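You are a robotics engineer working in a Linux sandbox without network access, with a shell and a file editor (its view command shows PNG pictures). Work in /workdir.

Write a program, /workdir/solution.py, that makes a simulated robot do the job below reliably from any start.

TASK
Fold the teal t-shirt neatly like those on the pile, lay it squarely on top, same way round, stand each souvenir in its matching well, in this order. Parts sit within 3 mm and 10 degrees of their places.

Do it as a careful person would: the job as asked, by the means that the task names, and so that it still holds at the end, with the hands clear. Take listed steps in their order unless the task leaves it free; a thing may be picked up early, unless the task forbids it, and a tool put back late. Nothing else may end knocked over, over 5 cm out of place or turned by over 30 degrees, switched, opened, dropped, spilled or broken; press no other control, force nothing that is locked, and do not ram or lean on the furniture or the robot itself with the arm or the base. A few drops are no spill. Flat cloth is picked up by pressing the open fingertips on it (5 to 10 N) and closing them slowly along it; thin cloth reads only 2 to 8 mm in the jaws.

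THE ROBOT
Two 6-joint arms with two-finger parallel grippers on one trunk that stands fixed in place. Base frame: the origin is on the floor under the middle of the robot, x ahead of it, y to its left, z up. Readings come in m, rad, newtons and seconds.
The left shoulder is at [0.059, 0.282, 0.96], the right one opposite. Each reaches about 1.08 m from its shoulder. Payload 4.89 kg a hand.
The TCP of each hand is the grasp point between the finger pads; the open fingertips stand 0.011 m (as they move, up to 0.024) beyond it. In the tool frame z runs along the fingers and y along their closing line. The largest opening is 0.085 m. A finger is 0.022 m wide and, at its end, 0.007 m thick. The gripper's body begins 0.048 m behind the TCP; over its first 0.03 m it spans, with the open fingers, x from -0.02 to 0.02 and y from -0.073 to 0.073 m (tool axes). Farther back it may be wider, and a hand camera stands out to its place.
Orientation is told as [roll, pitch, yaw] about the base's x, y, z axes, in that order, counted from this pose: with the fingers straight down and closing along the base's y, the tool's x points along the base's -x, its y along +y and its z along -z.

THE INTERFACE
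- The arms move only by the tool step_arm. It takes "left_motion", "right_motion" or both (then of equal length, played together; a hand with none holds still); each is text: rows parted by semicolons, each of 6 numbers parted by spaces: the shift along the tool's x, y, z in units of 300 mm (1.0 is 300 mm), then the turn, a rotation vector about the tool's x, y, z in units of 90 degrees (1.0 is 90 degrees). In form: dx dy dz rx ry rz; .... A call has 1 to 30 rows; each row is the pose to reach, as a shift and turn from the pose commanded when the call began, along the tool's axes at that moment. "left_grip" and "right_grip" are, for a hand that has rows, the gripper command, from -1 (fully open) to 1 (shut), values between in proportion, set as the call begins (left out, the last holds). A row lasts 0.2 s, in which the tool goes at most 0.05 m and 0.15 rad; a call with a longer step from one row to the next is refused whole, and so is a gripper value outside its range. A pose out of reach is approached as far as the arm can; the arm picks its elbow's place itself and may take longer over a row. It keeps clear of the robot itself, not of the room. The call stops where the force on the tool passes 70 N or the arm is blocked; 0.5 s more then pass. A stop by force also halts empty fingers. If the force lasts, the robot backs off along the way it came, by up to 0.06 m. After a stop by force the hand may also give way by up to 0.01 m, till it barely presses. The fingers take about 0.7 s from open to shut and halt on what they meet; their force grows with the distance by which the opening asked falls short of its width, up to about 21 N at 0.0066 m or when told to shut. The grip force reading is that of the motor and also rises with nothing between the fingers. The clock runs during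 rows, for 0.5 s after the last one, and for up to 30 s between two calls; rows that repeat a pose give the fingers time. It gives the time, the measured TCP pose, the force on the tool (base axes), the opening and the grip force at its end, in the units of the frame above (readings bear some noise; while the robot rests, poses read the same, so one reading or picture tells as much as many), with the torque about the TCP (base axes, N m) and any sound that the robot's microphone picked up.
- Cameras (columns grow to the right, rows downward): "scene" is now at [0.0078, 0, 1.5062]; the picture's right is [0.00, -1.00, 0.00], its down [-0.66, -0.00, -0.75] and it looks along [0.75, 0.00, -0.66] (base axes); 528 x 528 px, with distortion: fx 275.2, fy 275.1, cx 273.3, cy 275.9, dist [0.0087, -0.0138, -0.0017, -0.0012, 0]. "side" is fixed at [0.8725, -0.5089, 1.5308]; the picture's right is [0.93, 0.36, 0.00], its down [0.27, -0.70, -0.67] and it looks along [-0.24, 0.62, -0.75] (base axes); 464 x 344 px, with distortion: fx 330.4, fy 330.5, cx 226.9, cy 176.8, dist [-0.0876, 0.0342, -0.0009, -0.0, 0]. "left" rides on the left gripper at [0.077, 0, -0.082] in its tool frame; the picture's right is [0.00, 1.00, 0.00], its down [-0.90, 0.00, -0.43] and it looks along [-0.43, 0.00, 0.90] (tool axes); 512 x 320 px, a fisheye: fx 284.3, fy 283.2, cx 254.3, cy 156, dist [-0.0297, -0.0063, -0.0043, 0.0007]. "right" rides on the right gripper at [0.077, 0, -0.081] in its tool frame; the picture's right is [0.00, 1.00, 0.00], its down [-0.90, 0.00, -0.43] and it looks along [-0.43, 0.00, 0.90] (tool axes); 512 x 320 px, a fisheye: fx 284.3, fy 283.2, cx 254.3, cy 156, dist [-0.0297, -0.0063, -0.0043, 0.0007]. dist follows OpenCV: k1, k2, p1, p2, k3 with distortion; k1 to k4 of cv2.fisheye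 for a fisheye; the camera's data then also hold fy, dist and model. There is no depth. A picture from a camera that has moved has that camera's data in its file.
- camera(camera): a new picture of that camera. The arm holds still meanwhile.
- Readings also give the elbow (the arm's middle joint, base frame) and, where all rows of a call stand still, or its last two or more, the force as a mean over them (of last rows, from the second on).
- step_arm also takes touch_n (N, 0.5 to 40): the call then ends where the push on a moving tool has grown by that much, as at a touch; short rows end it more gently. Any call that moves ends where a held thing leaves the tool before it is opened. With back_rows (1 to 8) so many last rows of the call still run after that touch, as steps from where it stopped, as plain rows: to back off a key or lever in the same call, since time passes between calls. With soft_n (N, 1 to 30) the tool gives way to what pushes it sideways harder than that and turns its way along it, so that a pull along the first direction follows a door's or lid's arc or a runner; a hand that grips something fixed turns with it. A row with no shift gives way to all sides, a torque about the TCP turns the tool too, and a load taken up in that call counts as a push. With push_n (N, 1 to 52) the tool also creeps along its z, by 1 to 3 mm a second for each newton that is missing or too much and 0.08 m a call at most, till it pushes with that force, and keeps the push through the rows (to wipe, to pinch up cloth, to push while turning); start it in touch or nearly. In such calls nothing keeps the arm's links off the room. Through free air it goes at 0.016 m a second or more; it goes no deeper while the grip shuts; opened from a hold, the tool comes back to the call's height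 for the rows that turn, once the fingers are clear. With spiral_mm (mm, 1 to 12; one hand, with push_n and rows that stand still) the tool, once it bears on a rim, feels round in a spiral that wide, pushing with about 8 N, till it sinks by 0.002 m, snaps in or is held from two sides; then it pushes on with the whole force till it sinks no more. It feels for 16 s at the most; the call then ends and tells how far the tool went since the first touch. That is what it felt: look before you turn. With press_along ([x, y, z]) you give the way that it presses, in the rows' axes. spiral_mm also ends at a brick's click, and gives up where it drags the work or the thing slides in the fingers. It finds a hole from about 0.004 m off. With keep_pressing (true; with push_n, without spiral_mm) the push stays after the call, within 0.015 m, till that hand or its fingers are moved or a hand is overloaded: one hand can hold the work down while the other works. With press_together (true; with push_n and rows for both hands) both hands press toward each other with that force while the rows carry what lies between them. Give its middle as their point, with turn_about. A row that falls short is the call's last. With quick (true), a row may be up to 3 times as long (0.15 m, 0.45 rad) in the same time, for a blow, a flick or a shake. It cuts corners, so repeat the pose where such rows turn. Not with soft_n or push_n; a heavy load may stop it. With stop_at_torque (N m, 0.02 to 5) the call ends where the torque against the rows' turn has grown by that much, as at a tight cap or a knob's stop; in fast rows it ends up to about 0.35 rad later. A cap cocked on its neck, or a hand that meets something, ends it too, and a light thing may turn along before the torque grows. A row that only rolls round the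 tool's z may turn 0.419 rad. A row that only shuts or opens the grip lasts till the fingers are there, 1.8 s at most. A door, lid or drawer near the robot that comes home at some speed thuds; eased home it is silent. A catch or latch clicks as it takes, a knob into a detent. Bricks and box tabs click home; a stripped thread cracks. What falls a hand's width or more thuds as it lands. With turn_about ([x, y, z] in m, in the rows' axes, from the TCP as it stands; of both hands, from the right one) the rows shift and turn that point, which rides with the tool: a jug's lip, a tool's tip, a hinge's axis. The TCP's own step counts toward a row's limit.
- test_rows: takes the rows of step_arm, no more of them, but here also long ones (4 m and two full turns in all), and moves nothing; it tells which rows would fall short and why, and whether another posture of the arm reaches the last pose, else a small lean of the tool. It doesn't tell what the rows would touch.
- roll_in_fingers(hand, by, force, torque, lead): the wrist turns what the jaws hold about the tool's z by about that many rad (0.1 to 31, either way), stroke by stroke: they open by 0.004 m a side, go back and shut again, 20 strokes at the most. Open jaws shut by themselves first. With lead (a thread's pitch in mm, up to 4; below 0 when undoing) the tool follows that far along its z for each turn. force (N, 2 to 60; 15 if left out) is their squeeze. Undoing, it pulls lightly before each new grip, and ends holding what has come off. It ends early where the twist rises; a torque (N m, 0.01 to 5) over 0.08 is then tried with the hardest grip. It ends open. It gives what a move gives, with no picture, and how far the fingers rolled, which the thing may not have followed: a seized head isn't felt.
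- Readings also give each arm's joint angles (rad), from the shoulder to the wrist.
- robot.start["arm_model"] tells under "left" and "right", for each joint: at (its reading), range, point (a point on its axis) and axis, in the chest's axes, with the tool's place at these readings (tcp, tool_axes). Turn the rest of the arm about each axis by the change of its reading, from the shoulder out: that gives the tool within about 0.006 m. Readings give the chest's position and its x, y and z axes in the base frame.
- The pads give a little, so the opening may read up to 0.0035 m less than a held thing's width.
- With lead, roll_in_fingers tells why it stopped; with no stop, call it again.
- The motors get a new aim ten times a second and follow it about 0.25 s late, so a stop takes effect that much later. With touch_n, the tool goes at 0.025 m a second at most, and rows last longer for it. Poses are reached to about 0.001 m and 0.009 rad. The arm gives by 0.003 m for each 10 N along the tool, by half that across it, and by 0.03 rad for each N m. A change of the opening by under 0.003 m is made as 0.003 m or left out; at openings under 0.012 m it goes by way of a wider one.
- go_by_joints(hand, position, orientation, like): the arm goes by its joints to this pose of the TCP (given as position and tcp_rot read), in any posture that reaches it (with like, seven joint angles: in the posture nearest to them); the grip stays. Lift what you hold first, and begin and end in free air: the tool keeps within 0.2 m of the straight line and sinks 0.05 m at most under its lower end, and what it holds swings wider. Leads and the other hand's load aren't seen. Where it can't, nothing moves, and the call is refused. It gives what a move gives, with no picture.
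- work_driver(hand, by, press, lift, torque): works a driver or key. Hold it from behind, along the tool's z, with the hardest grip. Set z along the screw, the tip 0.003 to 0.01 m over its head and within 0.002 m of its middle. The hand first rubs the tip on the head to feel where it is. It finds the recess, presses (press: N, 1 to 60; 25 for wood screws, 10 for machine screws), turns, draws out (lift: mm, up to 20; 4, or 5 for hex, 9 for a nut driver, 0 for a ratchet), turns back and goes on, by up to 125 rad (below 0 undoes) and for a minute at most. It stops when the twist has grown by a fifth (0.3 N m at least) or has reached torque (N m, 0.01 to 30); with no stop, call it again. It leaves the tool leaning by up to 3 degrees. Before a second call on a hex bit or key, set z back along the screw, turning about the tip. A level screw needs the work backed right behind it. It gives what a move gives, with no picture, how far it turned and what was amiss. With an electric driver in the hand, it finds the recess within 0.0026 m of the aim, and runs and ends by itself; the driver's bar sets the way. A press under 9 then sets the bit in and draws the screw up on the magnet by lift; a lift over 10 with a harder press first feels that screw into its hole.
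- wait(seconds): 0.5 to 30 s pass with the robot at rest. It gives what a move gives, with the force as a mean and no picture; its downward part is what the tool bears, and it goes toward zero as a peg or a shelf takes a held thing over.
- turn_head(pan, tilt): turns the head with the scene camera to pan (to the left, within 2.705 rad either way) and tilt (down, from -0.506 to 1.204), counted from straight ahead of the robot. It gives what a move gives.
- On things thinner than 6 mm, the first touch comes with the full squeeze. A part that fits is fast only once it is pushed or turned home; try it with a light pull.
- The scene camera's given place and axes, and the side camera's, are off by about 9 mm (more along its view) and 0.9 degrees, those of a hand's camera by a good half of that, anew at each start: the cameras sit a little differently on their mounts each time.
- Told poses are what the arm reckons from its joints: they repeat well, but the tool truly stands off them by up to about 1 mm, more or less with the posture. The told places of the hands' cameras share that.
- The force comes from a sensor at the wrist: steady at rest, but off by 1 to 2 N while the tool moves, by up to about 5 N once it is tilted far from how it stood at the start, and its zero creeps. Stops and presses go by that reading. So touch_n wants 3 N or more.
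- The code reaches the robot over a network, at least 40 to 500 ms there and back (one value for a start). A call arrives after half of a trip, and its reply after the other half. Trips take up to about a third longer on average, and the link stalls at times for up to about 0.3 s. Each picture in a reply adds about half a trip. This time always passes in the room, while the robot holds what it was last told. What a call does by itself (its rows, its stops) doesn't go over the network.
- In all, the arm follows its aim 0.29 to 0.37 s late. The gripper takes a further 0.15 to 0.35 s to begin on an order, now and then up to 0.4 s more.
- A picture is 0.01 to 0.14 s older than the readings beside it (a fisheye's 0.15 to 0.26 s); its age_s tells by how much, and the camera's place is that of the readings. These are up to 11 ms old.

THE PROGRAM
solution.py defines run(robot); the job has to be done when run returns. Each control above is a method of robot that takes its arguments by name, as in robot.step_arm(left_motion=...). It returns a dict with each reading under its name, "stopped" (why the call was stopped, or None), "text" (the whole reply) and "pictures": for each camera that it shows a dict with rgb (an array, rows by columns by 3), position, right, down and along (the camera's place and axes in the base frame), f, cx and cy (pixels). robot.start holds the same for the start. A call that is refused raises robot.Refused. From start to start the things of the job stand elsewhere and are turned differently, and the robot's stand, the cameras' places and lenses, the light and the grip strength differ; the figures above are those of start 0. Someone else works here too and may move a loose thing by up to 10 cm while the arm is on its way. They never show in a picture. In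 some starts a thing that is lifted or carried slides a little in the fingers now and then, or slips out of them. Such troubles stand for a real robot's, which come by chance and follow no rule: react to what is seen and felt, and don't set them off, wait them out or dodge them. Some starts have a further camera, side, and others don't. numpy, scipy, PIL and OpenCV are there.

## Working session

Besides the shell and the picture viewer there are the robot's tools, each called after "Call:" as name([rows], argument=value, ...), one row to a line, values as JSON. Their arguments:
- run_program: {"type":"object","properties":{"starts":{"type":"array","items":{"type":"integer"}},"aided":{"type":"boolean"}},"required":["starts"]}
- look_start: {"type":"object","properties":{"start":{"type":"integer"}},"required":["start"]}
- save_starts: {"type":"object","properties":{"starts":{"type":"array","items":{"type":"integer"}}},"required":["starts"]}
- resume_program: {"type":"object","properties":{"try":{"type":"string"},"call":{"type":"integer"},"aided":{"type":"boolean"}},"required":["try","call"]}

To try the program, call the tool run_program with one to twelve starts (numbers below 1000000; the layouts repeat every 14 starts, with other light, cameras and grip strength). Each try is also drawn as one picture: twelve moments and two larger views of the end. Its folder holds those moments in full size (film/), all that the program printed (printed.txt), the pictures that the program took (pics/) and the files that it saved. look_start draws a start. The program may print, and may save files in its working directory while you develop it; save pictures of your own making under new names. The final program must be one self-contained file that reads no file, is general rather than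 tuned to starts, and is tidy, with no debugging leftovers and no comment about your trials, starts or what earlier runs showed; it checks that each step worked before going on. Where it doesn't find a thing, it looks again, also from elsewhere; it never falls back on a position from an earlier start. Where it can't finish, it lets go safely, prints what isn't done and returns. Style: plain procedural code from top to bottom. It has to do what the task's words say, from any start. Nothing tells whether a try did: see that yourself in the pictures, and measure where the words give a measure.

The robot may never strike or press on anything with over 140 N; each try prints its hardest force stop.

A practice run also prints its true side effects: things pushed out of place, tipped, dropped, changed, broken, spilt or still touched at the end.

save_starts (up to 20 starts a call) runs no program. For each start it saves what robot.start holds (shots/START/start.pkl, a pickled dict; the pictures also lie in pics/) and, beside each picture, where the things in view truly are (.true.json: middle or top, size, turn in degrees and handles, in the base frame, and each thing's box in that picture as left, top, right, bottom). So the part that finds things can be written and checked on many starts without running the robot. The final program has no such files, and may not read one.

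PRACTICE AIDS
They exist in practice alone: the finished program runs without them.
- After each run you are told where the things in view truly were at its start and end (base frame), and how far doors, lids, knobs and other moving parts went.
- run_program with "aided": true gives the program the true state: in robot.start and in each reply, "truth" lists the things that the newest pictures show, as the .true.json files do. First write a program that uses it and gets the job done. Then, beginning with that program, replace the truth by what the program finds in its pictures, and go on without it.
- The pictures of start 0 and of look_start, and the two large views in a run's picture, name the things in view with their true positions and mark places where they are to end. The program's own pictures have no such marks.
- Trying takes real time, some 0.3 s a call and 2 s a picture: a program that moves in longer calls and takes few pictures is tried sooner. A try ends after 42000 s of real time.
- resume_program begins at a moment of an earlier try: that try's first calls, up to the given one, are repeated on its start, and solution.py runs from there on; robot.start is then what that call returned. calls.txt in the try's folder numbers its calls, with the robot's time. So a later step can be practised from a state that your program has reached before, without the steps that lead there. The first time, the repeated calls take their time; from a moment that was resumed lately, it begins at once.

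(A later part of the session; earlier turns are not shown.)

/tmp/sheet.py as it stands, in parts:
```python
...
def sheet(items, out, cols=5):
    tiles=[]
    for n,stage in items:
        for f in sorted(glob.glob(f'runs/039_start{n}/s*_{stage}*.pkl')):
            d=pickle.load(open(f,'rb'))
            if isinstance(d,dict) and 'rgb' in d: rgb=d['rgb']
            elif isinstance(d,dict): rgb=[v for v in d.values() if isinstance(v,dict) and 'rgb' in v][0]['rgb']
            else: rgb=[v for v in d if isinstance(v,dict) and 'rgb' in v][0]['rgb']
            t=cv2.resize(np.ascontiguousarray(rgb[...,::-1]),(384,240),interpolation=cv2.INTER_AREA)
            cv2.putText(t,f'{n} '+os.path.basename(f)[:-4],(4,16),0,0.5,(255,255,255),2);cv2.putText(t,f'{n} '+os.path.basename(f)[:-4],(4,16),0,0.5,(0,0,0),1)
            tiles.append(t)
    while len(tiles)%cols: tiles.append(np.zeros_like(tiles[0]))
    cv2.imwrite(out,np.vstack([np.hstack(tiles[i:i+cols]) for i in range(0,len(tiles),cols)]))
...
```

View /tmp/rooms.png

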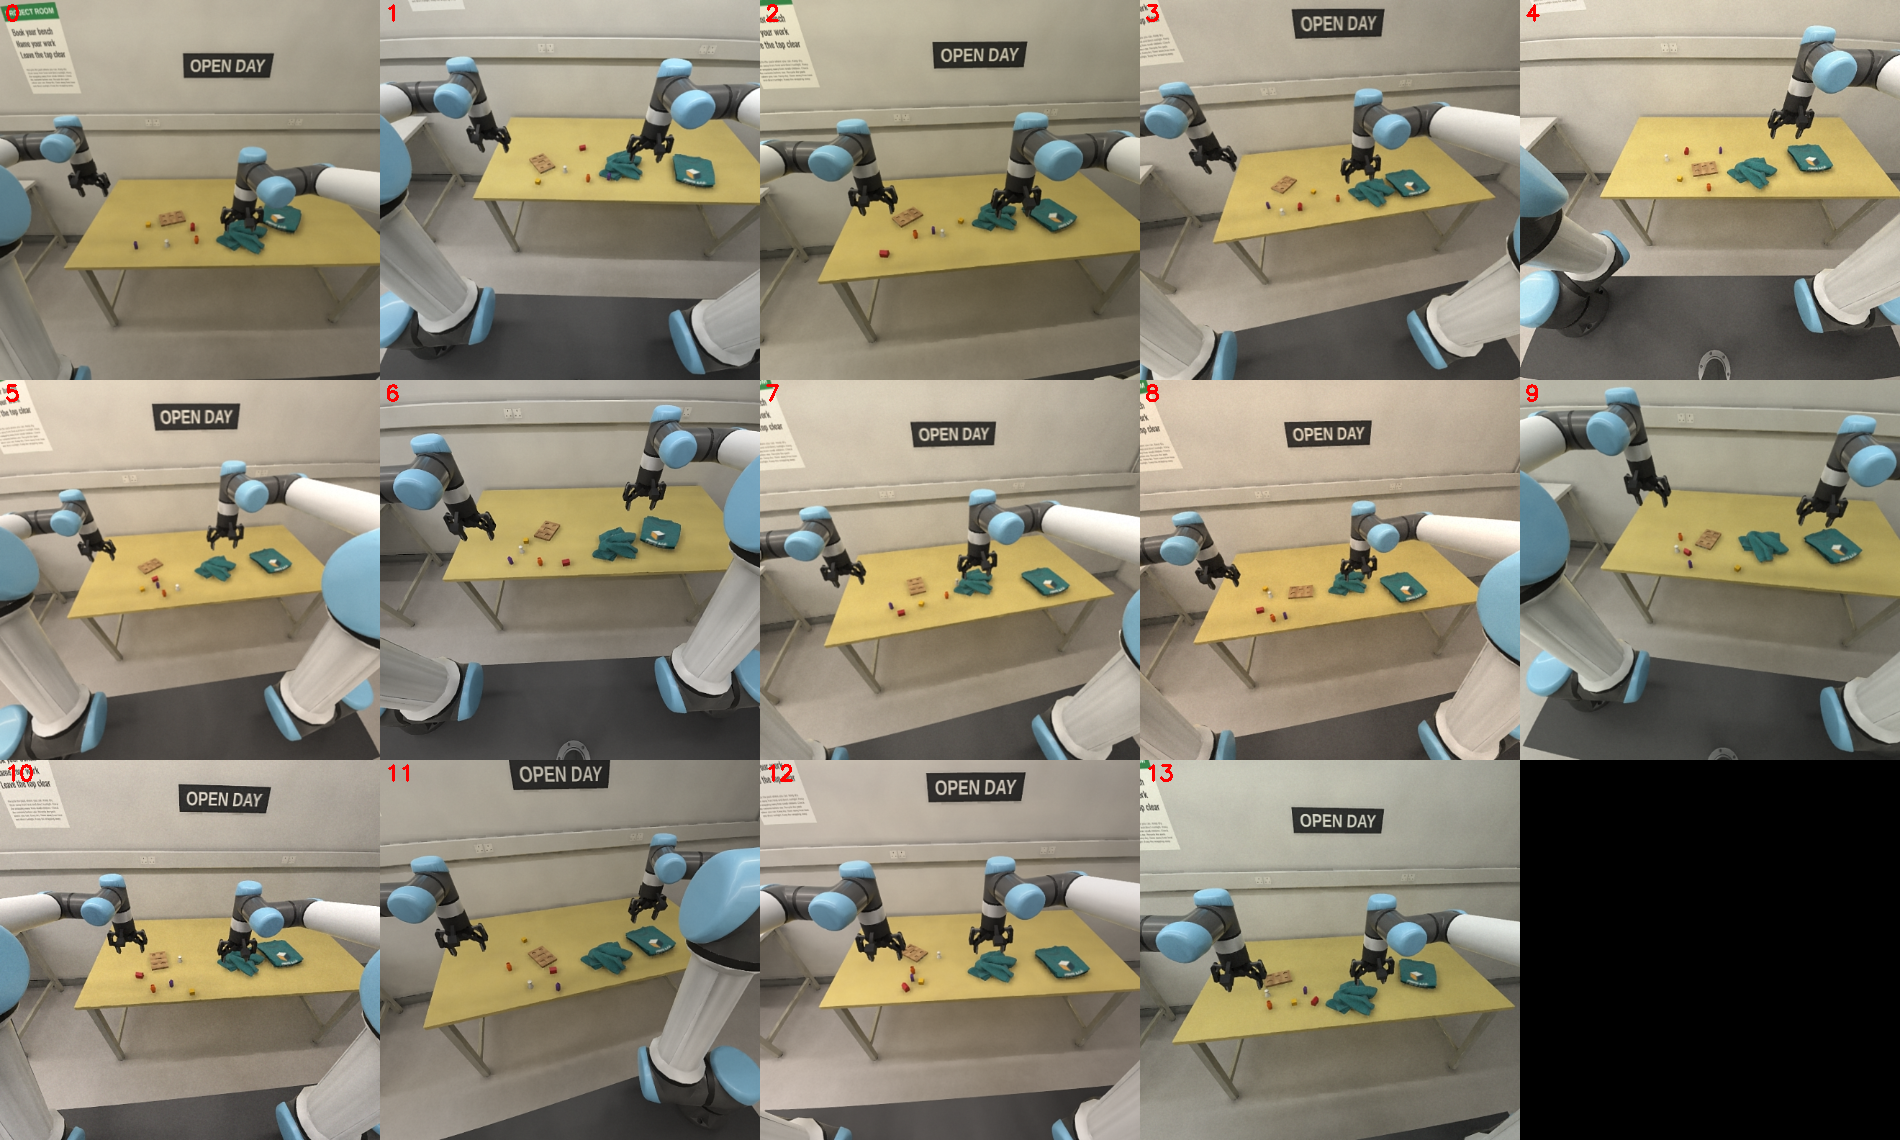

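Call:
run_program(starts=[249,256,257,258,259,260,261,262,263,264,265,266], aided=false)

```text
start 249: the program ran to its end; ended at 560 s after 319 calls; force stops 0; side effects: none; picture: runs/041_start249/film.png
truly, at the start (base frame, m): teal t-shirt middle [0.748, -0.418, 0.766], its own corners (two of the hem, then the upper outer ends) [[0.689, -0.425, 0.746], [0.727, -0.387, 0.742], [0.749, -0.453, 0.741], [0.787, -0.277, 0.747]], the middle of its top edge [0.798, -0.392, 0.742], 21% lying open; souvenir stand middle [0.858, -0.077, 0.747], turned 115.0 degrees; white souvenir pawn middle [0.664, 0.009, 0.762], turned -45.0 degrees; yellow souvenir cube middle [1.024, 0.005, 0.752], turned -155.0 degrees; red souvenir house middle [0.732, -0.113, 0.758], turned -95.0 degrees; purple souvenir tower middle [0.612, -0.113, 0.767], turned -46.0 degrees; orange souvenir vase middle [0.806, 0.099, 0.763], turned 23.0 degrees; folded teal t-shirt middle [0.812, -0.707, 0.771], turned -77.0 degrees; folded teal t-shirt middle [0.826, -0.705, 0.75], turned -80.0 degrees
truly, at the end (base frame, m): teal t-shirt middle [0.8, -0.714, 0.796], its own corners (two of the hem, then the upper outer ends) [[0.896, -0.663, 0.784], [0.907, -0.708, 0.794], [0.864, -0.684, 0.815], [0.861, -0.709, 0.794]], the middle of its top edge [0.913, -0.704, 0.791], 25% lying open; souvenir stand middle [0.853, -0.078, 0.747], turned 115.0 degrees; white souvenir pawn middle [0.821, -0.116, 0.77], turned -21.0 degrees; yellow souvenir cube middle [0.802, -0.076, 0.76], turned -155.0 degrees; red souvenir house middle [0.852, -0.078, 0.766], turned 115.0 degrees; purple souvenir tower middle [0.902, -0.079, 0.775], turned -154.0 degrees; orange souvenir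 vase middle [0.838, 0.073, 0.752], turned 24.0 degrees

start 256: the program ran to its end; ended at 509 s after 280 calls; force stops 0; side effects: none; picture: runs/041_start256/film.png
truly, at the start (base frame, m): teal t-shirt middle [0.742, -0.218, 0.766], its own corners (two of the hem, then the upper outer ends) [[0.685, -0.236, 0.746], [0.716, -0.192, 0.742], [0.748, -0.253, 0.741], [0.755, -0.073, 0.747]], the middle of its top edge [0.786, -0.184, 0.742], 20% lying open; souvenir stand middle [0.774, 0.062, 0.747], turned 11.0 degrees; white souvenir pawn middle [0.856, 0.294, 0.762], turned 96.0 degrees; yellow souvenir cube middle [0.687, 0.196, 0.752], turned -104.0 degrees; red souvenir house middle [0.925, 0.181, 0.758], turned -4.0 degrees; purple souvenir tower middle [0.923, -0.034, 0.767], turned -161.0 degrees; orange souvenir vase middle [0.614, 0.033, 0.763], turned 38.0 degrees; folded teal t-shirt middle [0.859, -0.572, 0.771], turned -82.0 degrees; folded teal t-shirt middle [0.873, -0.572, 0.75], turned -85.0 degrees
truly, at the end (base frame, m): teal t-shirt middle [0.847, -0.582, 0.795], its own corners (two of the hem, then the upper outer ends) [[0.964, -0.525, 0.786], [0.982, -0.627, 0.786], [0.915, -0.585, 0.797], [0.904, -0.573, 0.797]], the middle of its top edge [0.959, -0.576, 0.793], 27% lying open; souvenir stand middle [0.776, 0.061, 0.747], turned 12.0 degrees; white souvenir pawn middle [0.746, 0.101, 0.77], turned 105.0 degrees; yellow souvenir cube middle [0.79, 0.11, 0.76], turned -78.0 degrees; red souvenir house middle [0.776, 0.062, 0.766], turned 12.0 degrees; purple souvenir tower middle [0.764, 0.013, 0.775], turned -169.0 degrees; orange souvenir vase middle [0.809, 0.023, 0.771], turned 27.0 degrees

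start 257: the program ran to its end; ended at 495 s after 277 calls; force stops 0; side effects: none; picture: runs/041_start257/film.png
truly, at the start (base frame, m): teal t-shirt middle [0.836, -0.254, 0.766], its own corners (two of the hem, then the upper outer ends) [[0.779, -0.273, 0.746], [0.809, -0.228, 0.742], [0.843, -0.288, 0.741], [0.846, -0.109, 0.747]], the middle of its top edge [0.879, -0.219, 0.742], 21% lying open; souvenir stand middle [0.927, 0.188, 0.747], turned -145.0 degrees; white souvenir pawn middle [0.689, 0.013, 0.762], turned -130.0 degrees; yellow souvenir cube middle [0.709, 0.223, 0.752], turned 115.0 degrees; red souvenir house middle [0.786, 0.151, 0.758], turned -64.0 degrees; purple souvenir tower middle [0.72, 0.13, 0.767], turned -17.0 degrees; orange souvenir vase middle [0.65, 0.092, 0.763], turned 89.0 degrees
truly, at the end (base frame, m): teal t-shirt middle [0.851, -0.643, 0.795], its own corners (two of the hem, then the upper outer ends) [[0.952, -0.575, 0.789], [0.962, -0.643, 0.792], [0.916, -0.613, 0.804], [0.908, -0.632, 0.788]], the middle of its top edge [0.973, -0.624, 0.787], 27% lying open; souvenir stand middle [0.925, 0.186, 0.747], turned -144.0 degrees; white souvenir pawn middle [0.969, 0.162, 0.77], turned -63.0 degrees; yellow souvenir cube middle [0.932, 0.136, 0.76], turned 126.0 degrees; red souvenir house middle [0.924, 0.186, 0.766], turned -143.0 degrees; purple souvenir tower middle [0.916, 0.236, 0.775], turned -55.0 degrees; orange souvenir vase middle [0.878, 0.21, 0.771], turned 78.0 degrees

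start 258: the program ran to its end; ended at 501 s after 278 calls; force stops 0; side effects: none; picture: runs/041_start258/film.png
truly, at the start (base frame, m): teal t-shirt middle [0.754, -0.257, 0.766], its own corners (two of the hem, then the upper outer ends) [[0.713, -0.301, 0.746], [0.719, -0.247, 0.742], [0.777, -0.284, 0.741], [0.695, -0.124, 0.747]], the middle of its top edge [0.776, -0.206, 0.742], 20% lying open; souvenir stand middle [0.897, 0.117, 0.747], turned 65.0 degrees; white souvenir pawn middle [0.736, 0.244, 0.762], turned -51.0 degrees; yellow souvenir cube middle [0.808, 0.228, 0.752], turned 91.0 degrees; red souvenir house middle [0.641, 0.013, 0.758], turned -78.0 degrees; purple souvenir tower middle [0.657, 0.287, 0.767], turned -132.0 degrees; orange souvenir vase middle [0.642, 0.14, 0.763], turned 129.0 degrees
truly, at the end (base frame, m): teal t-shirt middle [0.83, -0.514, 0.795], its own corners (two of the hem, then the upper outer ends) [[0.957, -0.549, 0.789], [0.912, -0.628, 0.792], [0.881, -0.493, 0.8], [0.861, -0.564, 0.787]], the middle of its top edge [0.922, -0.579, 0.798], 26% lying open; souvenir stand middle [0.896, 0.105, 0.747], turned 66.0 degrees; white souvenir pawn middle [0.845, 0.103, 0.77], turned -53.0 degrees; yellow souvenir cube middle [0.865, 0.145, 0.76], turned 64.0 degrees; red souvenir house middle [0.897, 0.104, 0.766], turned -114.0 degrees; purple souvenir tower middle [0.928, 0.066, 0.775], turned -114.0 degrees; orange souvenir vase middle [0.946, 0.107, 0.771], turned 154.0 degrees

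start 259: the program ran to its end; ended at 548 s after 276 calls; force stops 0; side effects: none; picture: runs/041_start259/film.png
truly, at the start (base frame, m): teal t-shirt middle [0.835, -0.301, 0.766], its own corners (two of the hem, then the upper outer ends) [[0.785, -0.334, 0.746], [0.802, -0.283, 0.742], [0.851, -0.332, 0.741], [0.805, -0.158, 0.747]], the middle of its top edge [0.867, -0.255, 0.742], 20% lying open; souvenir stand middle [0.894, 0.064, 0.747], turned 99.0 degrees; white souvenir pawn middle [0.864, -0.193, 0.762], turned -167.0 degrees; yellow souvenir cube middle [0.727, 0.041, 0.752], turned 64.0 degrees; red souvenir house middle [0.684, 0.149, 0.758], turned -83.0 degrees; purple souvenir tower middle [0.738, 0.204, 0.767], turned 44.0 degrees; orange souvenir vase middle [0.753, -0.107, 0.763], turned -84.0 degrees
truly, at the end (base frame, m): teal t-shirt middle [0.741, -0.737, 0.796], its own corners (two of the hem, then the upper outer ends) [[0.839, -0.691, 0.786], [0.854, -0.757, 0.783], [0.805, -0.712, 0.809], [0.795, -0.737, 0.791]], the middle of its top edge [0.866, -0.73, 0.786], 26% lying open; souvenir stand middle [0.897, 0.065, 0.747], turned 100.0 degrees; white souvenir pawn middle [0.857, 0.036, 0.77], turned -159.0 degrees; yellow souvenir cube middle [0.848, 0.08, 0.76], turned 99.0 degrees; red souvenir house middle [0.897, 0.064, 0.766], turned -80.0 degrees; purple souvenir tower middle [0.945, 0.05, 0.775], turned 99.0 degrees; orange souvenir vase middle [0.938, 0.095, 0.771], turned -52.0 degrees

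start 260: the program ran to its end; ended at 445 s after 265 calls; force stops 0; side effects: none; picture: runs/041_start260/film.png
truly, at the start (base frame, m): teal t-shirt middle [0.85, -0.216, 0.766], its own corners (two of the hem, then the upper outer ends) [[0.805, -0.255, 0.746], [0.815, -0.202, 0.742], [0.87, -0.245, 0.741], [0.803, -0.078, 0.747]], the middle of its top edge [0.876, -0.167, 0.742], 20% lying open; souvenir stand middle [0.823, 0.086, 0.747], turned -4.0 degrees; white souvenir pawn middle [0.82, 0.266, 0.762], turned 59.0 degrees; yellow souvenir cube middle [0.883, 0.304, 0.752], turned 54.0 degrees; red souvenir house middle [0.711, 0.308, 0.758], turned -83.0 degrees; purple souvenir tower middle [0.64, 0.168, 0.767], turned 102.0 degrees; orange souvenir vase middle [0.636, 0.23, 0.763], turned 82.0 degrees; folded teal t-shirt middle [0.745, -0.529, 0.771], turned -77.0 degrees; folded teal t-shirt middle [0.758, -0.528, 0.75], turned -80.0 degrees
truly, at the end (base frame, m): teal t-shirt middle [0.737, -0.532, 0.797], its own corners (two of the hem, then the upper outer ends) [[0.833, -0.483, 0.788], [0.848, -0.57, 0.787], [0.774, -0.484, 0.803], [0.804, -0.51, 0.814]], the middle of its top edge [0.856, -0.522, 0.783], 27% lying open; souvenir stand middle [0.816, 0.087, 0.747], turned -5.0 degrees; white souvenir pawn middle [0.799, 0.134, 0.77], turned 49.0 degrees; yellow souvenir cube middle [0.844, 0.129, 0.76], turned 85.0 degrees; red souvenir house middle [0.816, 0.086, 0.766], turned -5.0 degrees; purple souvenir tower middle [0.791, 0.044, 0.775], turned 86.0 degrees; orange souvenir vase middle [0.836, 0.04, 0.771], turned 75.0 degrees

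start 261: the program ran to its end; ended at 509 s after 296 calls; force stops 0; side effects: none; picture: runs/041_start261/film.png
truly, at the start (base frame, m): teal t-shirt middle [0.826, -0.127, 0.766], its own corners (two of the hem, then the upper outer ends) [[0.766, -0.125, 0.746], [0.81, -0.094, 0.742], [0.821, -0.162, 0.741], [0.886, 0.006, 0.747]], the middle of its top edge [0.879, -0.109, 0.742], 20% lying open; souvenir stand middle [0.845, 0.183, 0.747], turned -108.0 degrees; white souvenir pawn middle [0.733, 0.337, 0.762], turned -16.0 degrees; yellow souvenir cube middle [0.638, 0.005, 0.752], turned -35.0 degrees; red souvenir house middle [0.721, 0.276, 0.758], turned -120.0 degrees; purple souvenir tower middle [0.63, 0.242, 0.767], turned 35.0 degrees; orange souvenir vase middle [0.826, 0.339, 0.763], turned -170.0 degrees; folded teal t-shirt middle [0.854, -0.488, 0.771], turned -58.0 degrees
truly, at the end (base frame, m): teal t-shirt middle [0.843, -0.496, 0.796], its own corners (two of the hem, then the upper outer ends) [[0.928, -0.398, 0.783], [0.962, -0.486, 0.791], [0.895, -0.465, 0.794], [0.884, -0.456, 0.797]], the middle of its top edge [0.948, -0.442, 0.796], 25% lying open; souvenir stand middle [0.842, 0.182, 0.747], turned -109.0 degrees; white souvenir pawn middle [0.891, 0.189, 0.77], turned -11.0 degrees; yellow souvenir cube middle [0.877, 0.144, 0.76], turned -19.0 degrees; red souvenir house middle [0.841, 0.182, 0.766], turned -109.0 degrees; purple souvenir tower middle [0.806, 0.217, 0.775], turned 71.0 degrees; orange souvenir vase middle [0.79, 0.174, 0.771], turned -166.0 degrees

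start 262: the program ran to its end; ended at 507 s after 276 calls; force stops 0; side effects: none; picture: runs/041_start262/film.png
truly, at the start (base frame, m): teal t-shirt middle [0.825, -0.372, 0.766], its own corners (two of the hem, then the upper outer ends) [[0.767, -0.389, 0.746], [0.799, -0.345, 0.742], [0.83, -0.407, 0.741], [0.841, -0.227, 0.747]], the middle of its top edge [0.869, -0.339, 0.742], 20% lying open; souvenir stand middle [0.869, 0.124, 0.747], turned 100.0 degrees; white souvenir pawn middle [0.857, -0.002, 0.762], turned -74.0 degrees; yellow souvenir cube middle [0.611, -0.056, 0.752], turned 96.0 degrees; red souvenir house middle [0.747, 0.219, 0.758], turned 76.0 degrees; purple souvenir tower middle [0.666, 0.046, 0.767], turned 58.0 degrees; orange souvenir vase middle [0.637, 0.136, 0.763], turned 144.0 degrees
truly, at the end (base frame, m): teal t-shirt middle [0.864, -0.614, 0.799], its own corners (two of the hem, then the upper outer ends) [[0.906, -0.551, 0.812], [0.973, -0.631, 0.793], [0.906, -0.552, 0.823], [0.945, -0.593, 0.805]], the middle of its top edge [0.979, -0.587, 0.786], 25% lying open; souvenir stand middle [0.873, 0.124, 0.747], turned 100.0 degrees; white souvenir pawn middle [0.833, 0.095, 0.77], turned -75.0 degrees; yellow souvenir cube middle [0.824, 0.139, 0.76], turned 100.0 degrees; red souvenir house middle [0.873, 0.124, 0.766], turned 100.0 degrees; purple souvenir tower middle [0.92, 0.11, 0.775], turned 101.0 degrees; orange souvenir vase middle [0.912, 0.155, 0.771], turned 145.0 degrees

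start 263: the program ran to its end; ended at 608 s after 293 calls; force stops 0; side effects: none; picture: runs/041_start263/film.png
truly, at the start (base frame, m): teal t-shirt middle [0.748, -0.418, 0.766], its own corners (two of the hem, then the upper outer ends) [[0.689, -0.425, 0.746], [0.727, -0.387, 0.742], [0.749, -0.453, 0.741], [0.787, -0.277, 0.747]], the middle of its top edge [0.798, -0.392, 0.742], 21% lying open; souvenir stand middle [0.858, -0.077, 0.747], turned 115.0 degrees; white souvenir pawn middle [0.664, 0.009, 0.762], turned -45.0 degrees; yellow souvenir cube middle [1.024, 0.005, 0.752], turned -155.0 degrees; red souvenir house middle [0.732, -0.113, 0.758], turned -95.0 degrees; purple souvenir tower middle [0.612, -0.113, 0.767], turned -46.0 degrees; orange souvenir vase middle [0.806, 0.099, 0.763], turned 23.0 degrees; folded teal t-shirt middle [0.812, -0.707, 0.771], turned -77.0 degrees; folded teal t-shirt middle [0.826, -0.705, 0.75], turned -80.0 degrees
truly, at the end (base frame, m): teal t-shirt middle [0.808, -0.714, 0.795], its own corners (two of the hem, then the upper outer ends) [[0.919, -0.658, 0.784], [0.934, -0.764, 0.788], [0.862, -0.712, 0.792], [0.856, -0.69, 0.793]], the middle of its top edge [0.921, -0.694, 0.786], 27% lying open; souvenir stand middle [0.851, -0.076, 0.747], turned 114.0 degrees; white souvenir pawn middle [0.819, -0.115, 0.77], turned -30.0 degrees; yellow souvenir cube middle [0.801, -0.072, 0.76], turned -155.0 degrees; red souvenir house middle [0.851, -0.076, 0.766], turned 114.0 degrees; purple souvenir tower middle [0.901, -0.078, 0.775], turned -65.0 degrees; orange souvenir vase middle [0.883, -0.036, 0.771], turned 56.0 degrees

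start 264: the program ran to its end; ended at 472 s after 275 calls; force stops 0; side effects: none; picture: runs/041_start264/film.png
truly, at the start (base frame, m): teal t-shirt middle [0.767, -0.253, 0.766], its own corners (two of the hem, then the upper outer ends) [[0.714, -0.283, 0.746], [0.735, -0.233, 0.742], [0.78, -0.285, 0.741], [0.748, -0.108, 0.747]], the middle of its top edge [0.802, -0.21, 0.742], 20% lying open; souvenir stand middle [0.92, 0.2, 0.747], turned -39.0 degrees; white souvenir pawn middle [0.876, 0.046, 0.762], turned -68.0 degrees; yellow souvenir cube middle [0.681, 0.136, 0.752], turned -98.0 degrees; red souvenir house middle [0.647, 0.21, 0.758], turned -144.0 degrees; purple souvenir tower middle [0.702, 0.182, 0.767], turned -83.0 degrees; orange souvenir vase middle [0.755, 0.185, 0.763], turned 159.0 degrees
truly, at the end (base frame, m): teal t-shirt middle [0.761, -0.635, 0.797], its own corners (two of the hem, then the upper outer ends) [[0.883, -0.566, 0.783], [0.886, -0.656, 0.791], [0.818, -0.598, 0.808], [0.824, -0.654, 0.803]], the middle of its top edge [0.87, -0.614, 0.794], 25% lying open; souvenir stand middle [0.915, 0.201, 0.747], turned -39.0 degrees; white souvenir pawn middle [0.927, 0.25, 0.77], turned -8.0 degrees; yellow souvenir cube middle [0.962, 0.221, 0.76], turned -38.0 degrees; red souvenir house middle [0.915, 0.201, 0.766], turned 141.0 degrees; purple souvenir tower middle [0.87, 0.179, 0.775], turned -39.0 degrees; orange souvenir vase middle [0.906, 0.151, 0.771], turned 159.0 degrees

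start 265: the program ran to its end; ended at 538 s after 274 calls; force stops 0; side effects: none; picture: runs/041_start265/film.png
truly, at the start (base frame, m): teal t-shirt middle [0.72, -0.195, 0.766], its own corners (two of the hem, then the upper outer ends) [[0.668, -0.224, 0.746], [0.689, -0.175, 0.742], [0.734, -0.228, 0.741], [0.703, -0.05, 0.747]], the middle of its top edge [0.756, -0.153, 0.742], 20% lying open; souvenir stand middle [0.918, 0.205, 0.747], turned 13.0 degrees; white souvenir pawn middle [0.794, 0.245, 0.762], turned 153.0 degrees; yellow souvenir cube middle [0.721, 0.106, 0.752], turned 10.0 degrees; red souvenir house middle [0.714, 0.003, 0.758], turned -34.0 degrees; purple souvenir tower middle [0.788, 0.05, 0.767], turned -107.0 degrees; orange souvenir vase middle [0.707, 0.22, 0.763], turned 45.0 degrees
truly, at the end (base frame, m): teal t-shirt middle [0.842, -0.595, 0.798], its own corners (two of the hem, then the upper outer ends) [[0.946, -0.611, 0.792], [0.928, -0.689, 0.796], [0.896, -0.575, 0.811], [0.882, -0.633, 0.792]], the middle of its top edge [0.941, -0.656, 0.805], 25% lying open; souvenir stand middle [0.918, 0.204, 0.747], turned 14.0 degrees; white souvenir pawn middle [0.886, 0.242, 0.77], turned 144.0 degrees; yellow souvenir cube middle [0.93, 0.253, 0.76], turned 14.0 degrees; red souvenir house middle [0.917, 0.204, 0.766], turned 14.0 degrees; purple souvenir tower middle [0.907, 0.155, 0.775], turned -76.0 degrees; orange souvenir vase middle [0.951, 0.165, 0.771], turned 98.0 degrees

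start 266: the program ran to its end; ended at 449 s after 266 calls; force stops 0; side effects: none; picture: runs/041_start266/film.png
truly, at the start (base frame, m): teal t-shirt middle [0.744, -0.255, 0.766], its own corners (two of the hem, then the upper outer ends) [[0.692, -0.284, 0.746], [0.713, -0.235, 0.742], [0.758, -0.288, 0.741], [0.727, -0.11, 0.747]], the middle of its top edge [0.78, -0.213, 0.742], 20% lying open; souvenir stand middle [0.896, 0.136, 0.747], turned -163.0 degrees; white souvenir pawn middle [0.691, 0.142, 0.762], turned -91.0 degrees; yellow souvenir cube middle [0.836, 0.264, 0.752], turned 6.0 degrees; red souvenir house middle [0.809, 0.013, 0.758], turned -1.0 degrees; purple souvenir tower middle [0.677, 0.294, 0.767], turned 101.0 degrees; orange souvenir vase middle [0.708, -0.007, 0.763], turned 61.0 degrees
truly, at the end (base frame, m): teal t-shirt middle [0.887, -0.508, 0.795], its own corners (two of the hem, then the upper outer ends) [[1.007, -0.544, 0.785], [0.958, -0.618, 0.785], [0.948, -0.522, 0.808], [0.931, -0.562, 0.798]], the middle of its top edge [0.975, -0.581, 0.789], 27% lying open; souvenir stand middle [0.892, 0.136, 0.747], turned -164.0 degrees; white souvenir pawn middle [0.926, 0.099, 0.77], turned -74.0 degrees; yellow souvenir cube middle [0.882, 0.086, 0.76], turned 16.0 degrees; red souvenir house middle [0.892, 0.136, 0.766], turned 16.0 degrees; purple souvenir tower middle [0.9, 0.185, 0.775], turned 106.0 degrees; orange souvenir vase middle [0.857, 0.172, 0.771], turned 73.0 degrees
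```

```bash
cd /workdir; for n in 249 $(seq 256 266); do echo "== $n: $(cat runs/041_start$n/printed.txt)"; done; sed -n 1,60p dev/convert.py; sed -n 1,80p dev/judge.py; sed -n 1,60p dev/judge_end.py
```

```text
== 249: 
== 256: 
== 257: 
== 258: 
== 259: 
== 260: 
== 261: 
== 262: 
== 263: 
== 264: 
== 265: 
== 266: 
"""convert.py RUNS: turn pics/ of a final-build try into the dev pkl files (tags guessed from the poses)"""
exec(open('/workdir/dev/load.py').read())
REF={}
for h,n in (('left','s001'),('right','s002')):
    p=pickle.load(open(glob.glob('/workdir/runs/024_start30/%s*'%n)[0],'rb')); t,R=tool_of(p['state'],h)
    REF[h]=R.T@(p['position']-t), R.T@np.c_[p['right'],p['down'],p['along']]
for r in sys.argv[1].split(','):
  for d in sorted(glob.glob('/workdir/runs/'+r)):
    for f in glob.glob(d+'/s[0-9]*.pkl'): os.remove(f)
    L=[]
    for f in sorted(glob.glob(d+'/pics/*.json')):
        n,cam=os.path.basename(f)[:-5].split('_')[:2]
        if int(n)==0 or cam not in HANDS or f.endswith('true.json'): continue
        p={k:np.array(v) if isinstance(v,list) else v for k,v in json.load(open(f)).items()}; p['rgb']=cv2.imread(f[:-5]+'.png')[...,::-1].copy()
        R=Rotation.from_matrix(np.c_[p['right'],p['down'],p['along']]@REF[cam][1].T).as_matrix(); t=p['position']-R@REF[cam][0]
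        p['state']={cam+'_position':list(t),cam+'_tcp_rot':list(Rotation.from_matrix(R@FINGERS_DOWN).as_euler('xyz')),cam+'_grip_width':0.0852}; p['truth']=[]
        L.append((int(n),cam,p,t,R))
    reset(); mount={cam:mount_error(prepared(cam,dict(p),(t,R)),0.0852)[0] for n,cam,p,t,R in L[:2]}
    tag='ready'; look=lambda e:abs(e[3][2]-1.07)<0.012 and abs(abs(bearing(e[4][:,0]))-np.pi/2)<0.05; seen=[]
    for i,e in enumerate(L):
        n,cam,p,t,R=e
        if i>3:
            first=look(e) and cam=='left'
            if tag=='ready' and t[2]<0.95: tag='clear'
            if first and abs(t[1]-0.05)<0.01: tag='rope'; k=0
            elif first and abs(t[0]-0.72)<0.01: tag='half'
            elif first and tag in('rope','spread','hem'):
                k+=1; hem=k>2 and L[i-1][3][0]<0.8 and L[i-2][3][0]<0.8 and dist(L[i-1][3],L[i-2][3])<0.4
                tag='rope' if k==1 else 'sides' if hem else 'spread'
            elif tag=='spread' and not look(e): tag='hem'
            elif tag=='half' and not look(e): tag='fetch'
            elif tag=='fetch' and n-L[i-1][0]>=11: tag='result'
            elif tag=='result': tag='return'
            elif tag=='return' and (cam=='left' or t[2]<0.95): tag='seat-'
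        seen.append(tag); p['mount']=mount if i>1 else {}
        pickle.dump(p,open('%s/s%03d_%s_%s.pkl'%(d,i+1,tag,cam),'wb'))
    print(os.path.basename(d),' '.join('%s%d'%(t,len(list(g))) for t,g in __import__('itertools').groupby(seen)))
"""judge.py RUNS: top views on the pile (pile's frame from the last picture before the lay) and extents"""
exec(open('/workdir/dev/load.py').read())
ims=[]
def log(*a):
    if a[0] in('square?','neat?'): print('  ',*[np.round(x,3) if not isinstance(x,str) else x for x in a],end='')
for r in sys.argv[1].split(','):
  for d in sorted(glob.glob('/workdir/runs/'+r),key=lambda d:(d.split('_start')[0],int(d.split('start')[-1]))):
    run=os.path.basename(d); fs=files(run,'[0-9]_result_right'); print(run,end=' ')
    if not fs: print('no result'); continue
    pts=cloth_points(load_look(looks(run,'half')[-1]),z=TABLE+0.012); is_neat(pts)
    state.update(top=PILE_TOP,border=pts[:,1].min()-0.01); state.pop('home',None)
    w,_=find_pile(load_look(files(run,'fetch_right')[-1:])[0])
    p=load_look([fs[0]])[0]; step=0.001
    q=(cloth_points([p],square_round(w,0.22),PILE_TOP+0.015)-level(w,0))@spin(UP*w[2])
    print('  x %.3f %.3f y %.3f %.3f'%(q[:,0].min(),q[:,0].max(),q[:,1].min(),q[:,1].max()),end=''); print('',lies_squarely(p,w),w.round(2))
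    a,b=np.mgrid[0.19:-0.19:-step,0.17:-0.17:-step]
    uv=project(p,placed(np.stack([a,b,0*a],-1),w,0.794)).astype(np.float32)
    im=np.clip(cv2.remap(p['rgb'],uv[...,0],uv[...,1],cv2.INTER_CUBIC)*1.25,0,255).astype(np.uint8)
    P=lambda x,y:(int((0.17-y)/step),int((0.19-x)/step))
    cv2.rectangle(im,P(0.122,0.1075),P(-0.122,-0.1075),(255,255,255),1); cv2.rectangle(im,P(0.137,0.1225),P(-0.137,-0.1225),(255,0,0),1)
    cv2.putText(im,run,(3,12),0,0.45,(255,0,0),1); ims.append(im)
save(ims,4)
"""judge_end.py RUNS: top views of the pile after it has been pushed back"""
exec(open('/workdir/dev/load.py').read())
ims=[]
for r in sys.argv[1].split(','):
  for d in sorted(glob.glob('/workdir/runs/'+r),key=lambda d:(d.split('_start')[0],int(d.split('start')[-1]))):
    run=os.path.basename(d); fs=files(run,'return_right')
    if not fs: continue
    pts=cloth_points(load_look(looks(run,'half')[-1]),z=TABLE+0.012)
    state.update(top=PILE_TOP,border=pts[:,1].min()-0.01); state.pop('home',None)
    home=None
    for f in files(run,'fetch_right'):
        w,whole=find_pile(load_look([f])[0])
        if w is not None and whole: home=w; break
    p=load_look([fs[-1]])[0]; state.update(top=PILE_TOP+0.025,home=home,pile=home); w,_=find_pile(p); step=0.001
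    q=(cloth_points([p],square_round(w,0.22),PILE_TOP+0.015)-level(w,0))@spin(UP*w[2])
    print(run,'home',home.round(3),'end',w.round(3),'size %.3f x %.3f'%(np.ptp(q[:,0]),np.ptp(q[:,1])))
    a,b=np.mgrid[0.19:-0.19:-step,0.17:-0.17:-step]
    uv=project(p,placed(np.stack([a,b,0*a],-1),w,0.794)).astype(np.float32)
    im=np.clip(cv2.remap(p['rgb'],uv[...,0],uv[...,1],cv2.INTER_CUBIC)*1.25,0,255).astype(np.uint8)
    P=lambda x,y:(int((0.17-y)/step),int((0.19-x)/step))
    cv2.rectangle(im,P(0.122,0.1075),P(-0.122,-0.1075),(255,255,255),1); cv2.rectangle(im,P(0.137,0.1225),P(-0.137,-0.1225),(255,0,0),1)
    cv2.putText(im,run,(3,12),0,0.45,(255,0,0),1); ims.append(im)
save(ims,4)
```

View /workdir/runs/041_start249/film.png

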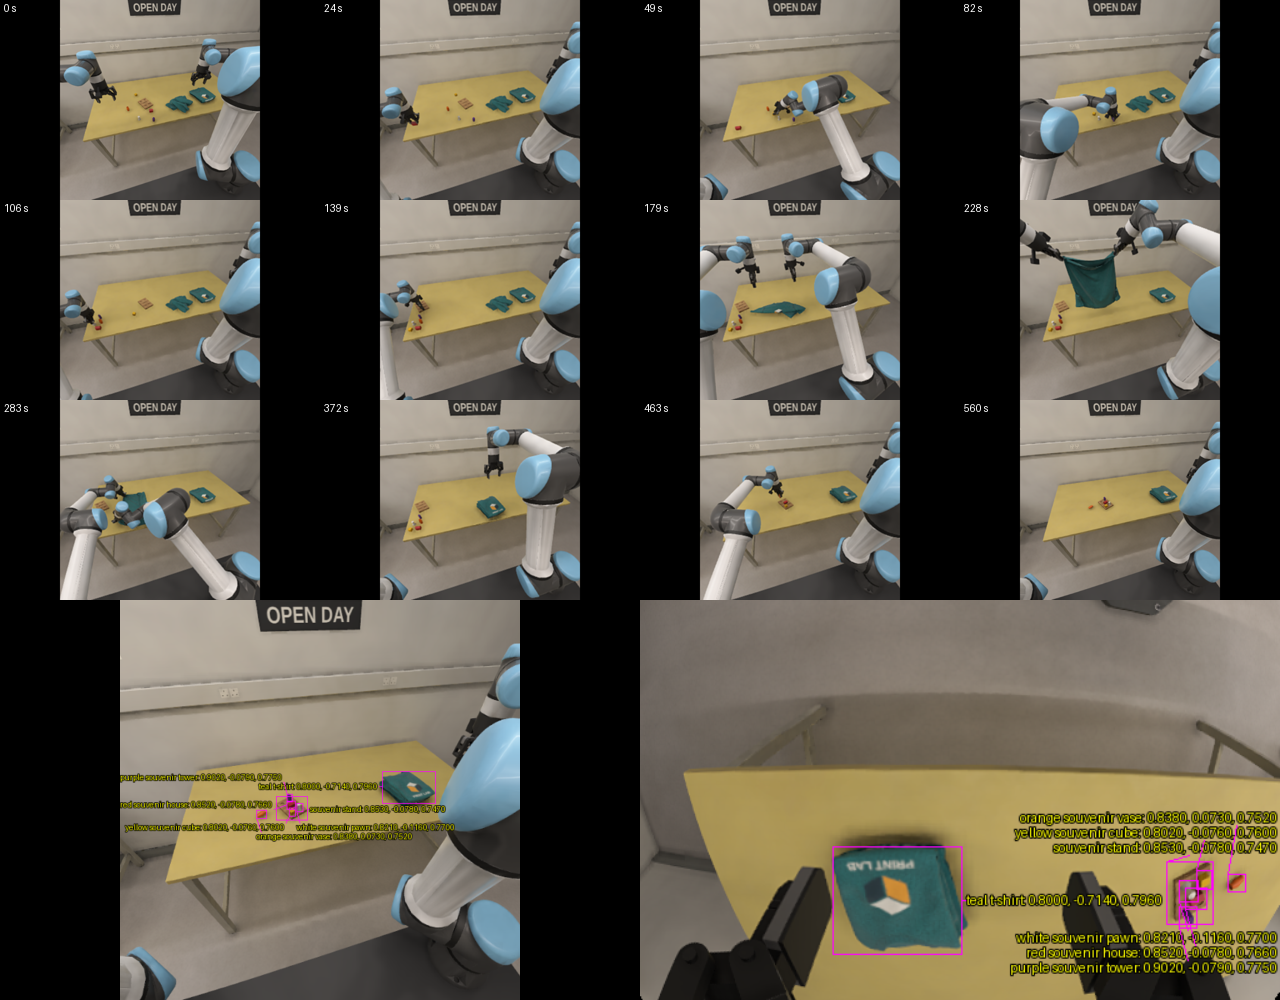

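```bash
cd /workdir; python3 dev/convert.py '041_*'; sed -i "s/runs\/039_start/runs\/041_start/; /^sheet(/d" /tmp/sheet.py; cat >> /tmp/sheet.py <<'E'
sheet([(int(a.split(':')[0]),a.split(':')[1]) for a in sys.argv[2:]], sys.argv[1])
E
python3 /tmp/sheet.py /tmp/s249.png 249:seat; sed -n '508,646p' solution.py; tail -75 runs/041_start249/calls.txt | tr '\n' ';'
```

```text
041_start249 ready6 clear14 rope7 spread2 hem2 sides6 half2 fetch3 result1 return2 seat-26
041_start256 ready6 clear12 rope7 spread2 hem2 sides6 half2 fetch2 result1 return2 seat-19
041_start257 ready5 clear12 rope7 spread2 hem2 sides6 half2 fetch3 result1 return2 seat-17
041_start258 ready5 clear12 rope7 spread2 hem2 sides6 half2 fetch3 result1 return2 seat-17
041_start259 ready6 clear12 rope7 spread2 hem2 sides6 half2 fetch3 result1 return2 seat-17
041_start260 ready6 clear10 rope7 spread2 hem2 sides6 half2 fetch3 result1 return2 seat-17
041_start261 ready5 clear10 rope7 spread2 hem2 sides6 half2 fetch3 result1 return2 seat-23
041_start262 ready6 clear12 rope7 spread2 hem2 sides6 half2 fetch2 result1 return2 seat-17
041_start263 ready6 clear14 rope7 spread2 hem2 sides6 half2 fetch3 result1 return2 seat-19
041_start264 ready5 clear13 rope7 spread2 hem2 sides6 half2 fetch2 result1 return2 seat-17
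041_start265 ready5 clear12 rope7 spread2 hem2 sides6 half2 fetch2 result1 return2 seat-17
041_start266 ready5 clear10 rope7 spread2 hem2 sides6 half2 fetch3 result1 return3 seat-17


def own_fingers(picture):
    """Where a hand camera sees its own fingers, with a margin."""
    dark = morph((picture['light'] < -0.85) & (np.abs(picture['red']) < 0.3), cv2.MORPH_OPEN, 3)
    fingers = sum((patch for patch in blobs(dark, 500) if patch[-1].any()), np.zeros(dark.shape)) > 0
    return morph(fingers, cv2.MORPH_DILATE, 7)


def teal(picture):
    """Where the picture shows the shirts' colour."""
    red, blue = picture['red'], picture['blue']
    return (red < -0.42) & (blue > 0.2) & (blue < 0.62 - 0.1 * red) & (picture['light'] > -2.2)


def masks_of(picture, name):
    """Where the picture shows a souvenir's colour; for the white pawn at several levels, to part it from glare."""
    red, blue, light = picture['red'], picture['blue'], picture['light']
    purple = (blue > 0.3) & (red > 0.03) & (red < 0.12 + 0.4 * blue)
    yellow = (blue < -0.2) & (red > 0.0) & (red < 0.2 - 0.15 * blue)
    if name == 'cube':
        return [yellow]
    if name == 'tower':
        return [purple & ~own_fingers(picture)]
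    if name == 'pawn':
        # Beside an overexposed table, whose red is cut off, the pawn looks redder.
        warmest = 0.12 if np.mean(picture['rgb'][..., 0] > 250) > 0.25 else 0.03
        grey = (red < warmest) & (red > -0.22) & (light > -0.6) & ~morph(own_fingers(picture), cv2.MORPH_DILATE, 7)
        return [grey & (blue > least) for least in (0.15, 0.2, 0.24, 0.28, 0.32)]
    house = morph((red + 0.3 * blue > 0.8) & ~purple, cv2.MORPH_OPEN, 5)
    vase = morph((red > 0.42) & (blue < -0.3) & (red < 0.8) & ~yellow, cv2.MORPH_OPEN, 5)
    far = [cv2.distanceTransform((~core).astype(np.uint8), cv2.DIST_L2, 3) for core in (house, vase)]
    mine, other = far if name == 'house' else far[::-1]
    return [(red > 0.27) & ~purple & ~yellow & (mine < other) & (mine < 45)]


def fit_silhouette(picture, patch, shape, z, yaws):
    """(misfit in m, (x, y, yaw)) of a convex shape on the level z whose silhouette is the patch."""
    ways = np.array([heading(a)[:2] for a in np.arange(24) * np.pi / 12]).T
    pixels = pixels_of(patch)
    reach = (pixels @ ways).max(axis=0)
    middle = on_level(picture, pixels.mean(axis=0), z + np.mean(shape, axis=0)[2])[0]

    def misses(values):
        return (project(picture, placed(shape, values, z + 0.0014)) @ ways).max(axis=0) + values[3] - reach

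    fits = []
    for yaw in yaws:
        guess = vec(middle[0], middle[1], yaw, -0.6)
        values = solve(misses, guess, guess, vec(0.02, 0.02, 1.0, 0.25), max(1.5, np.sqrt(len(pixels)) / 30), 5)
        misfit = np.sqrt(np.mean(misses(values) ** 2) + 0.25 * (values[3] - guess[3]) ** 2)
        fits.append((misfit * np.linalg.norm(middle - picture['position']) / picture['f'], tuple(values[:3])))
    return min(fits)


def resting(name, rest):
    """A souvenir's hull as it rests in the attitude `rest`, and how far that lifts the middle of its foot."""
    shape = np.array(SOUVENIRS[name]['shape']) @ rest.T
    return shape - UP * shape[:, 2].min(), -shape[:, 2].min()


def patches_of(picture, name):
    """The patches in a picture that have a souvenir's colour and about its size."""
    cloth = teal(picture)
    for patch in (p for mask in masks_of(picture, name) for p in blobs(morph(mask, cv2.MORPH_OPEN, 3), 50)[:20]):
        spot = on_level(picture, pixels_of(patch).mean(axis=0), TABLE + 0.02)[0]
        area = patch.sum() * (np.linalg.norm(spot - picture['position']) / picture['f']) ** 2
        if 0.5 < spot[0] < 1.25 and 0.00018 < area < 0.003 and not at_border(patch):
            rim = morph(patch, cv2.MORPH_DILATE, 15) & ~morph(patch, cv2.MORPH_DILATE, 7)
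            paler = np.median(picture['blue'][patch]) - np.median(picture['blue'][rim])
            if cloth[rim].mean() < 0.8 and (name != 'pawn' or paler > 0.13):
                yield patch


def floor_under(picture, patch):
    """The height of what a thing in the picture stands on: the stand or the table."""
    if 'stand' not in state:
        return TABLE
    spot = on_level(picture, pixels_of(patch).mean(axis=0), STAND_TOP + 0.015)[0]
    inside = np.abs((spot - level(state['stand'], 0)) @ spin(UP * state['stand'][2]))[:2] < np.array(STAND_SIZE) / 2
    return STAND_TOP if inside.all() else TABLE


def frame_of(name, spot):
    """Origin and axes of a souvenir at a spot."""
    origin = level(spot['where'], spot['floor'] + resting(name, spot['rest'])[1])
    return origin, spin(UP * spot['where'][2]) @ spot['rest']


def vase_doubt(picture, patch, spot):
    """How much speaks against the vase being this way round: its mouth is hollow and its neck slimmer than its foot."""
    origin, axes = frame_of('vase', spot)
    axis, view = axes[:, 2], unit(picture['position'] - origin - axes[:, 2] * 0.023)
    if abs(axis[2]) > 0.9:
        rings = origin + np.array(turned(*[(r, 0.046 * (axis[2] > 0)) for r in (0.003, 0.007, 0.008)])) @ axes.T
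        middle, *lip = sample(np.log(picture['rgb'][..., 0] + 6.0), project(picture, rings)).reshape(3, -1).mean(axis=1)
        return 0.0007 * (spot['misfit'] < 0.001 and (max(lip) - middle > 0.1) != (axis[2] > 0))
    across = np.linspace(-0.014, 0.014, 57)[:, None] * unit(np.cross(view, axis))
    foot, neck = (sample(patch, project(picture, origin + axis * z + across)).sum() * 0.0005 for z in (0.006, 0.04))
    if abs(axis @ view) < 0.45 and abs(neck - foot) > 0.001:
        return 0.0007 * (neck > foot)
    return 0.0007 * ('vase' in state and axis @ frame_of('vase', state['vase'])[1][:, 2] < -0.3)


def find_souvenir(picture, name):
    """A souvenir, upright or toppled: dict of where (x, y, yaw), rest, floor and misfit; or None."""
    part, fits = SOUVENIRS[name], []
    period = np.pi if name == 'house' else np.pi / 2 if len(part['widths']) == 2 else 0.1
    was_upright = name not in state or state[name]['rest'] is UPRIGHT
    for patch in patches_of(picture, name):
        floor = floor_under(picture, patch)
        for rest in [UPRIGHT] + [spin(fall) for fall in part['falls']]:
            for yaw in np.arange(0, period, np.pi / 6) if abs(rest[2, 2]) > 0.9 else np.arange(8) * np.pi / 4:
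                misfit, where = fit_silhouette(picture, patch, resting(name, rest)[0], floor, [yaw])
                misfit += 0.0003 * ((rest is UPRIGHT) != was_upright)
                fit = dict(where=vec(*where), rest=rest, floor=floor, misfit=misfit)
                fit['misfit'] += vase_doubt(picture, patch, fit) if name == 'vase' else 0
                fits.append(fit)
            if was_upright and min(fit['misfit'] for fit in fits) < 0.0005:
                break
    best = min(fits, key=lambda fit: fit['misfit'], default=None)
    may_lean = name in state and state[name]['floor'] > TABLE
    return best if best and best['misfit'] < (0.004 if may_lean else 0.0022) else None


def well_of(name):
    """(x, y, yaw) of a souvenir's well."""
    stand = state['stand']
    return vec(*placed(vec(*SOUVENIRS[name]['well'], 0), stand, 0)[:2], stand[2])


def looks_seated(picture, name):
    """Whether the picture shows the souvenir standing upright in its well."""
    well, shape = well_of(name), np.maximum(SOUVENIRS[name]['shape'], (-1, -1, WELL_DEPTH))
    fits = [fit_silhouette(picture, patch, shape, STAND_TOP - WELL_DEPTH, [well[2]])
            for patch in patches_of(picture, name)]
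    most = 0.0014 if len(SOUVENIRS[name]['widths']) == 1 else 0.0007
    return any(misfit < most and dist(where, well) < 0.005 for misfit, where in fits)

245 448.2 s step_arm;246 449.7 s step_arm;247 451.2 s step_arm;248 451.4 s camera;249 454.2 s step_arm;250 454.3 s camera;251 455.4 s step_arm;252 457.7 s step_arm;253 459.4 s step_arm;254 463.0 s step_arm;255 463.1 s camera;256 464.1 s step_arm;257 465.3 s step_arm;258 467.0 s step_arm;259 468.5 s step_arm;260 470.1 s step_arm;261 470.2 s camera;262 473.1 s step_arm;263 473.2 s camera;264 474.4 s step_arm;265 476.8 s step_arm;266 478.7 s step_arm;267 482.7 s step_arm;268 482.8 s camera;269 483.9 s step_arm;270 485.1 s step_arm;271 486.7 s step_arm;272 488.1 s step_arm;273 489.6 s step_arm;274 489.7 s camera;275 492.6 s step_arm;276 492.7 s camera;277 493.9 s step_arm;278 496.3 s step_arm;279 498.0 s step_arm;280 502.0 s step_arm;281 502.1 s camera;282 503.1 s step_arm;283 504.4 s step_arm;284 505.9 s step_arm;285 507.7 s step_arm;286 509.2 s step_arm;287 509.4 s camera;288 511.6 s step_arm;289 511.7 s camera;290 511.9 s camera;291 512.1 s camera;292 513.8 s step_arm;293 513.9 s camera;294 516.4 s step_arm;295 516.5 s camera;296 517.7 s step_arm;297 520.1 s step_arm;298 522.0 s step_arm;299 526.0 s step_arm;300 527.3 s step_arm;301 528.9 s step_arm;302 530.4 s step_arm;303 532.0 s step_arm;304 532.1 s camera;305 535.5 s step_arm;306 540.3 s step_arm;307 540.4 s camera;308 541.6 s step_arm;309 543.9 s step_arm;310 545.9 s step_arm;311 549.0 s step_arm;312 549.2 s camera;313 550.2 s step_arm;314 551.3 s step_arm;315 553.1 s step_arm;316 554.4 s step_arm;317 555.9 s step_arm;318 556.0 s camera;319 559.6 s step_arm;
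```

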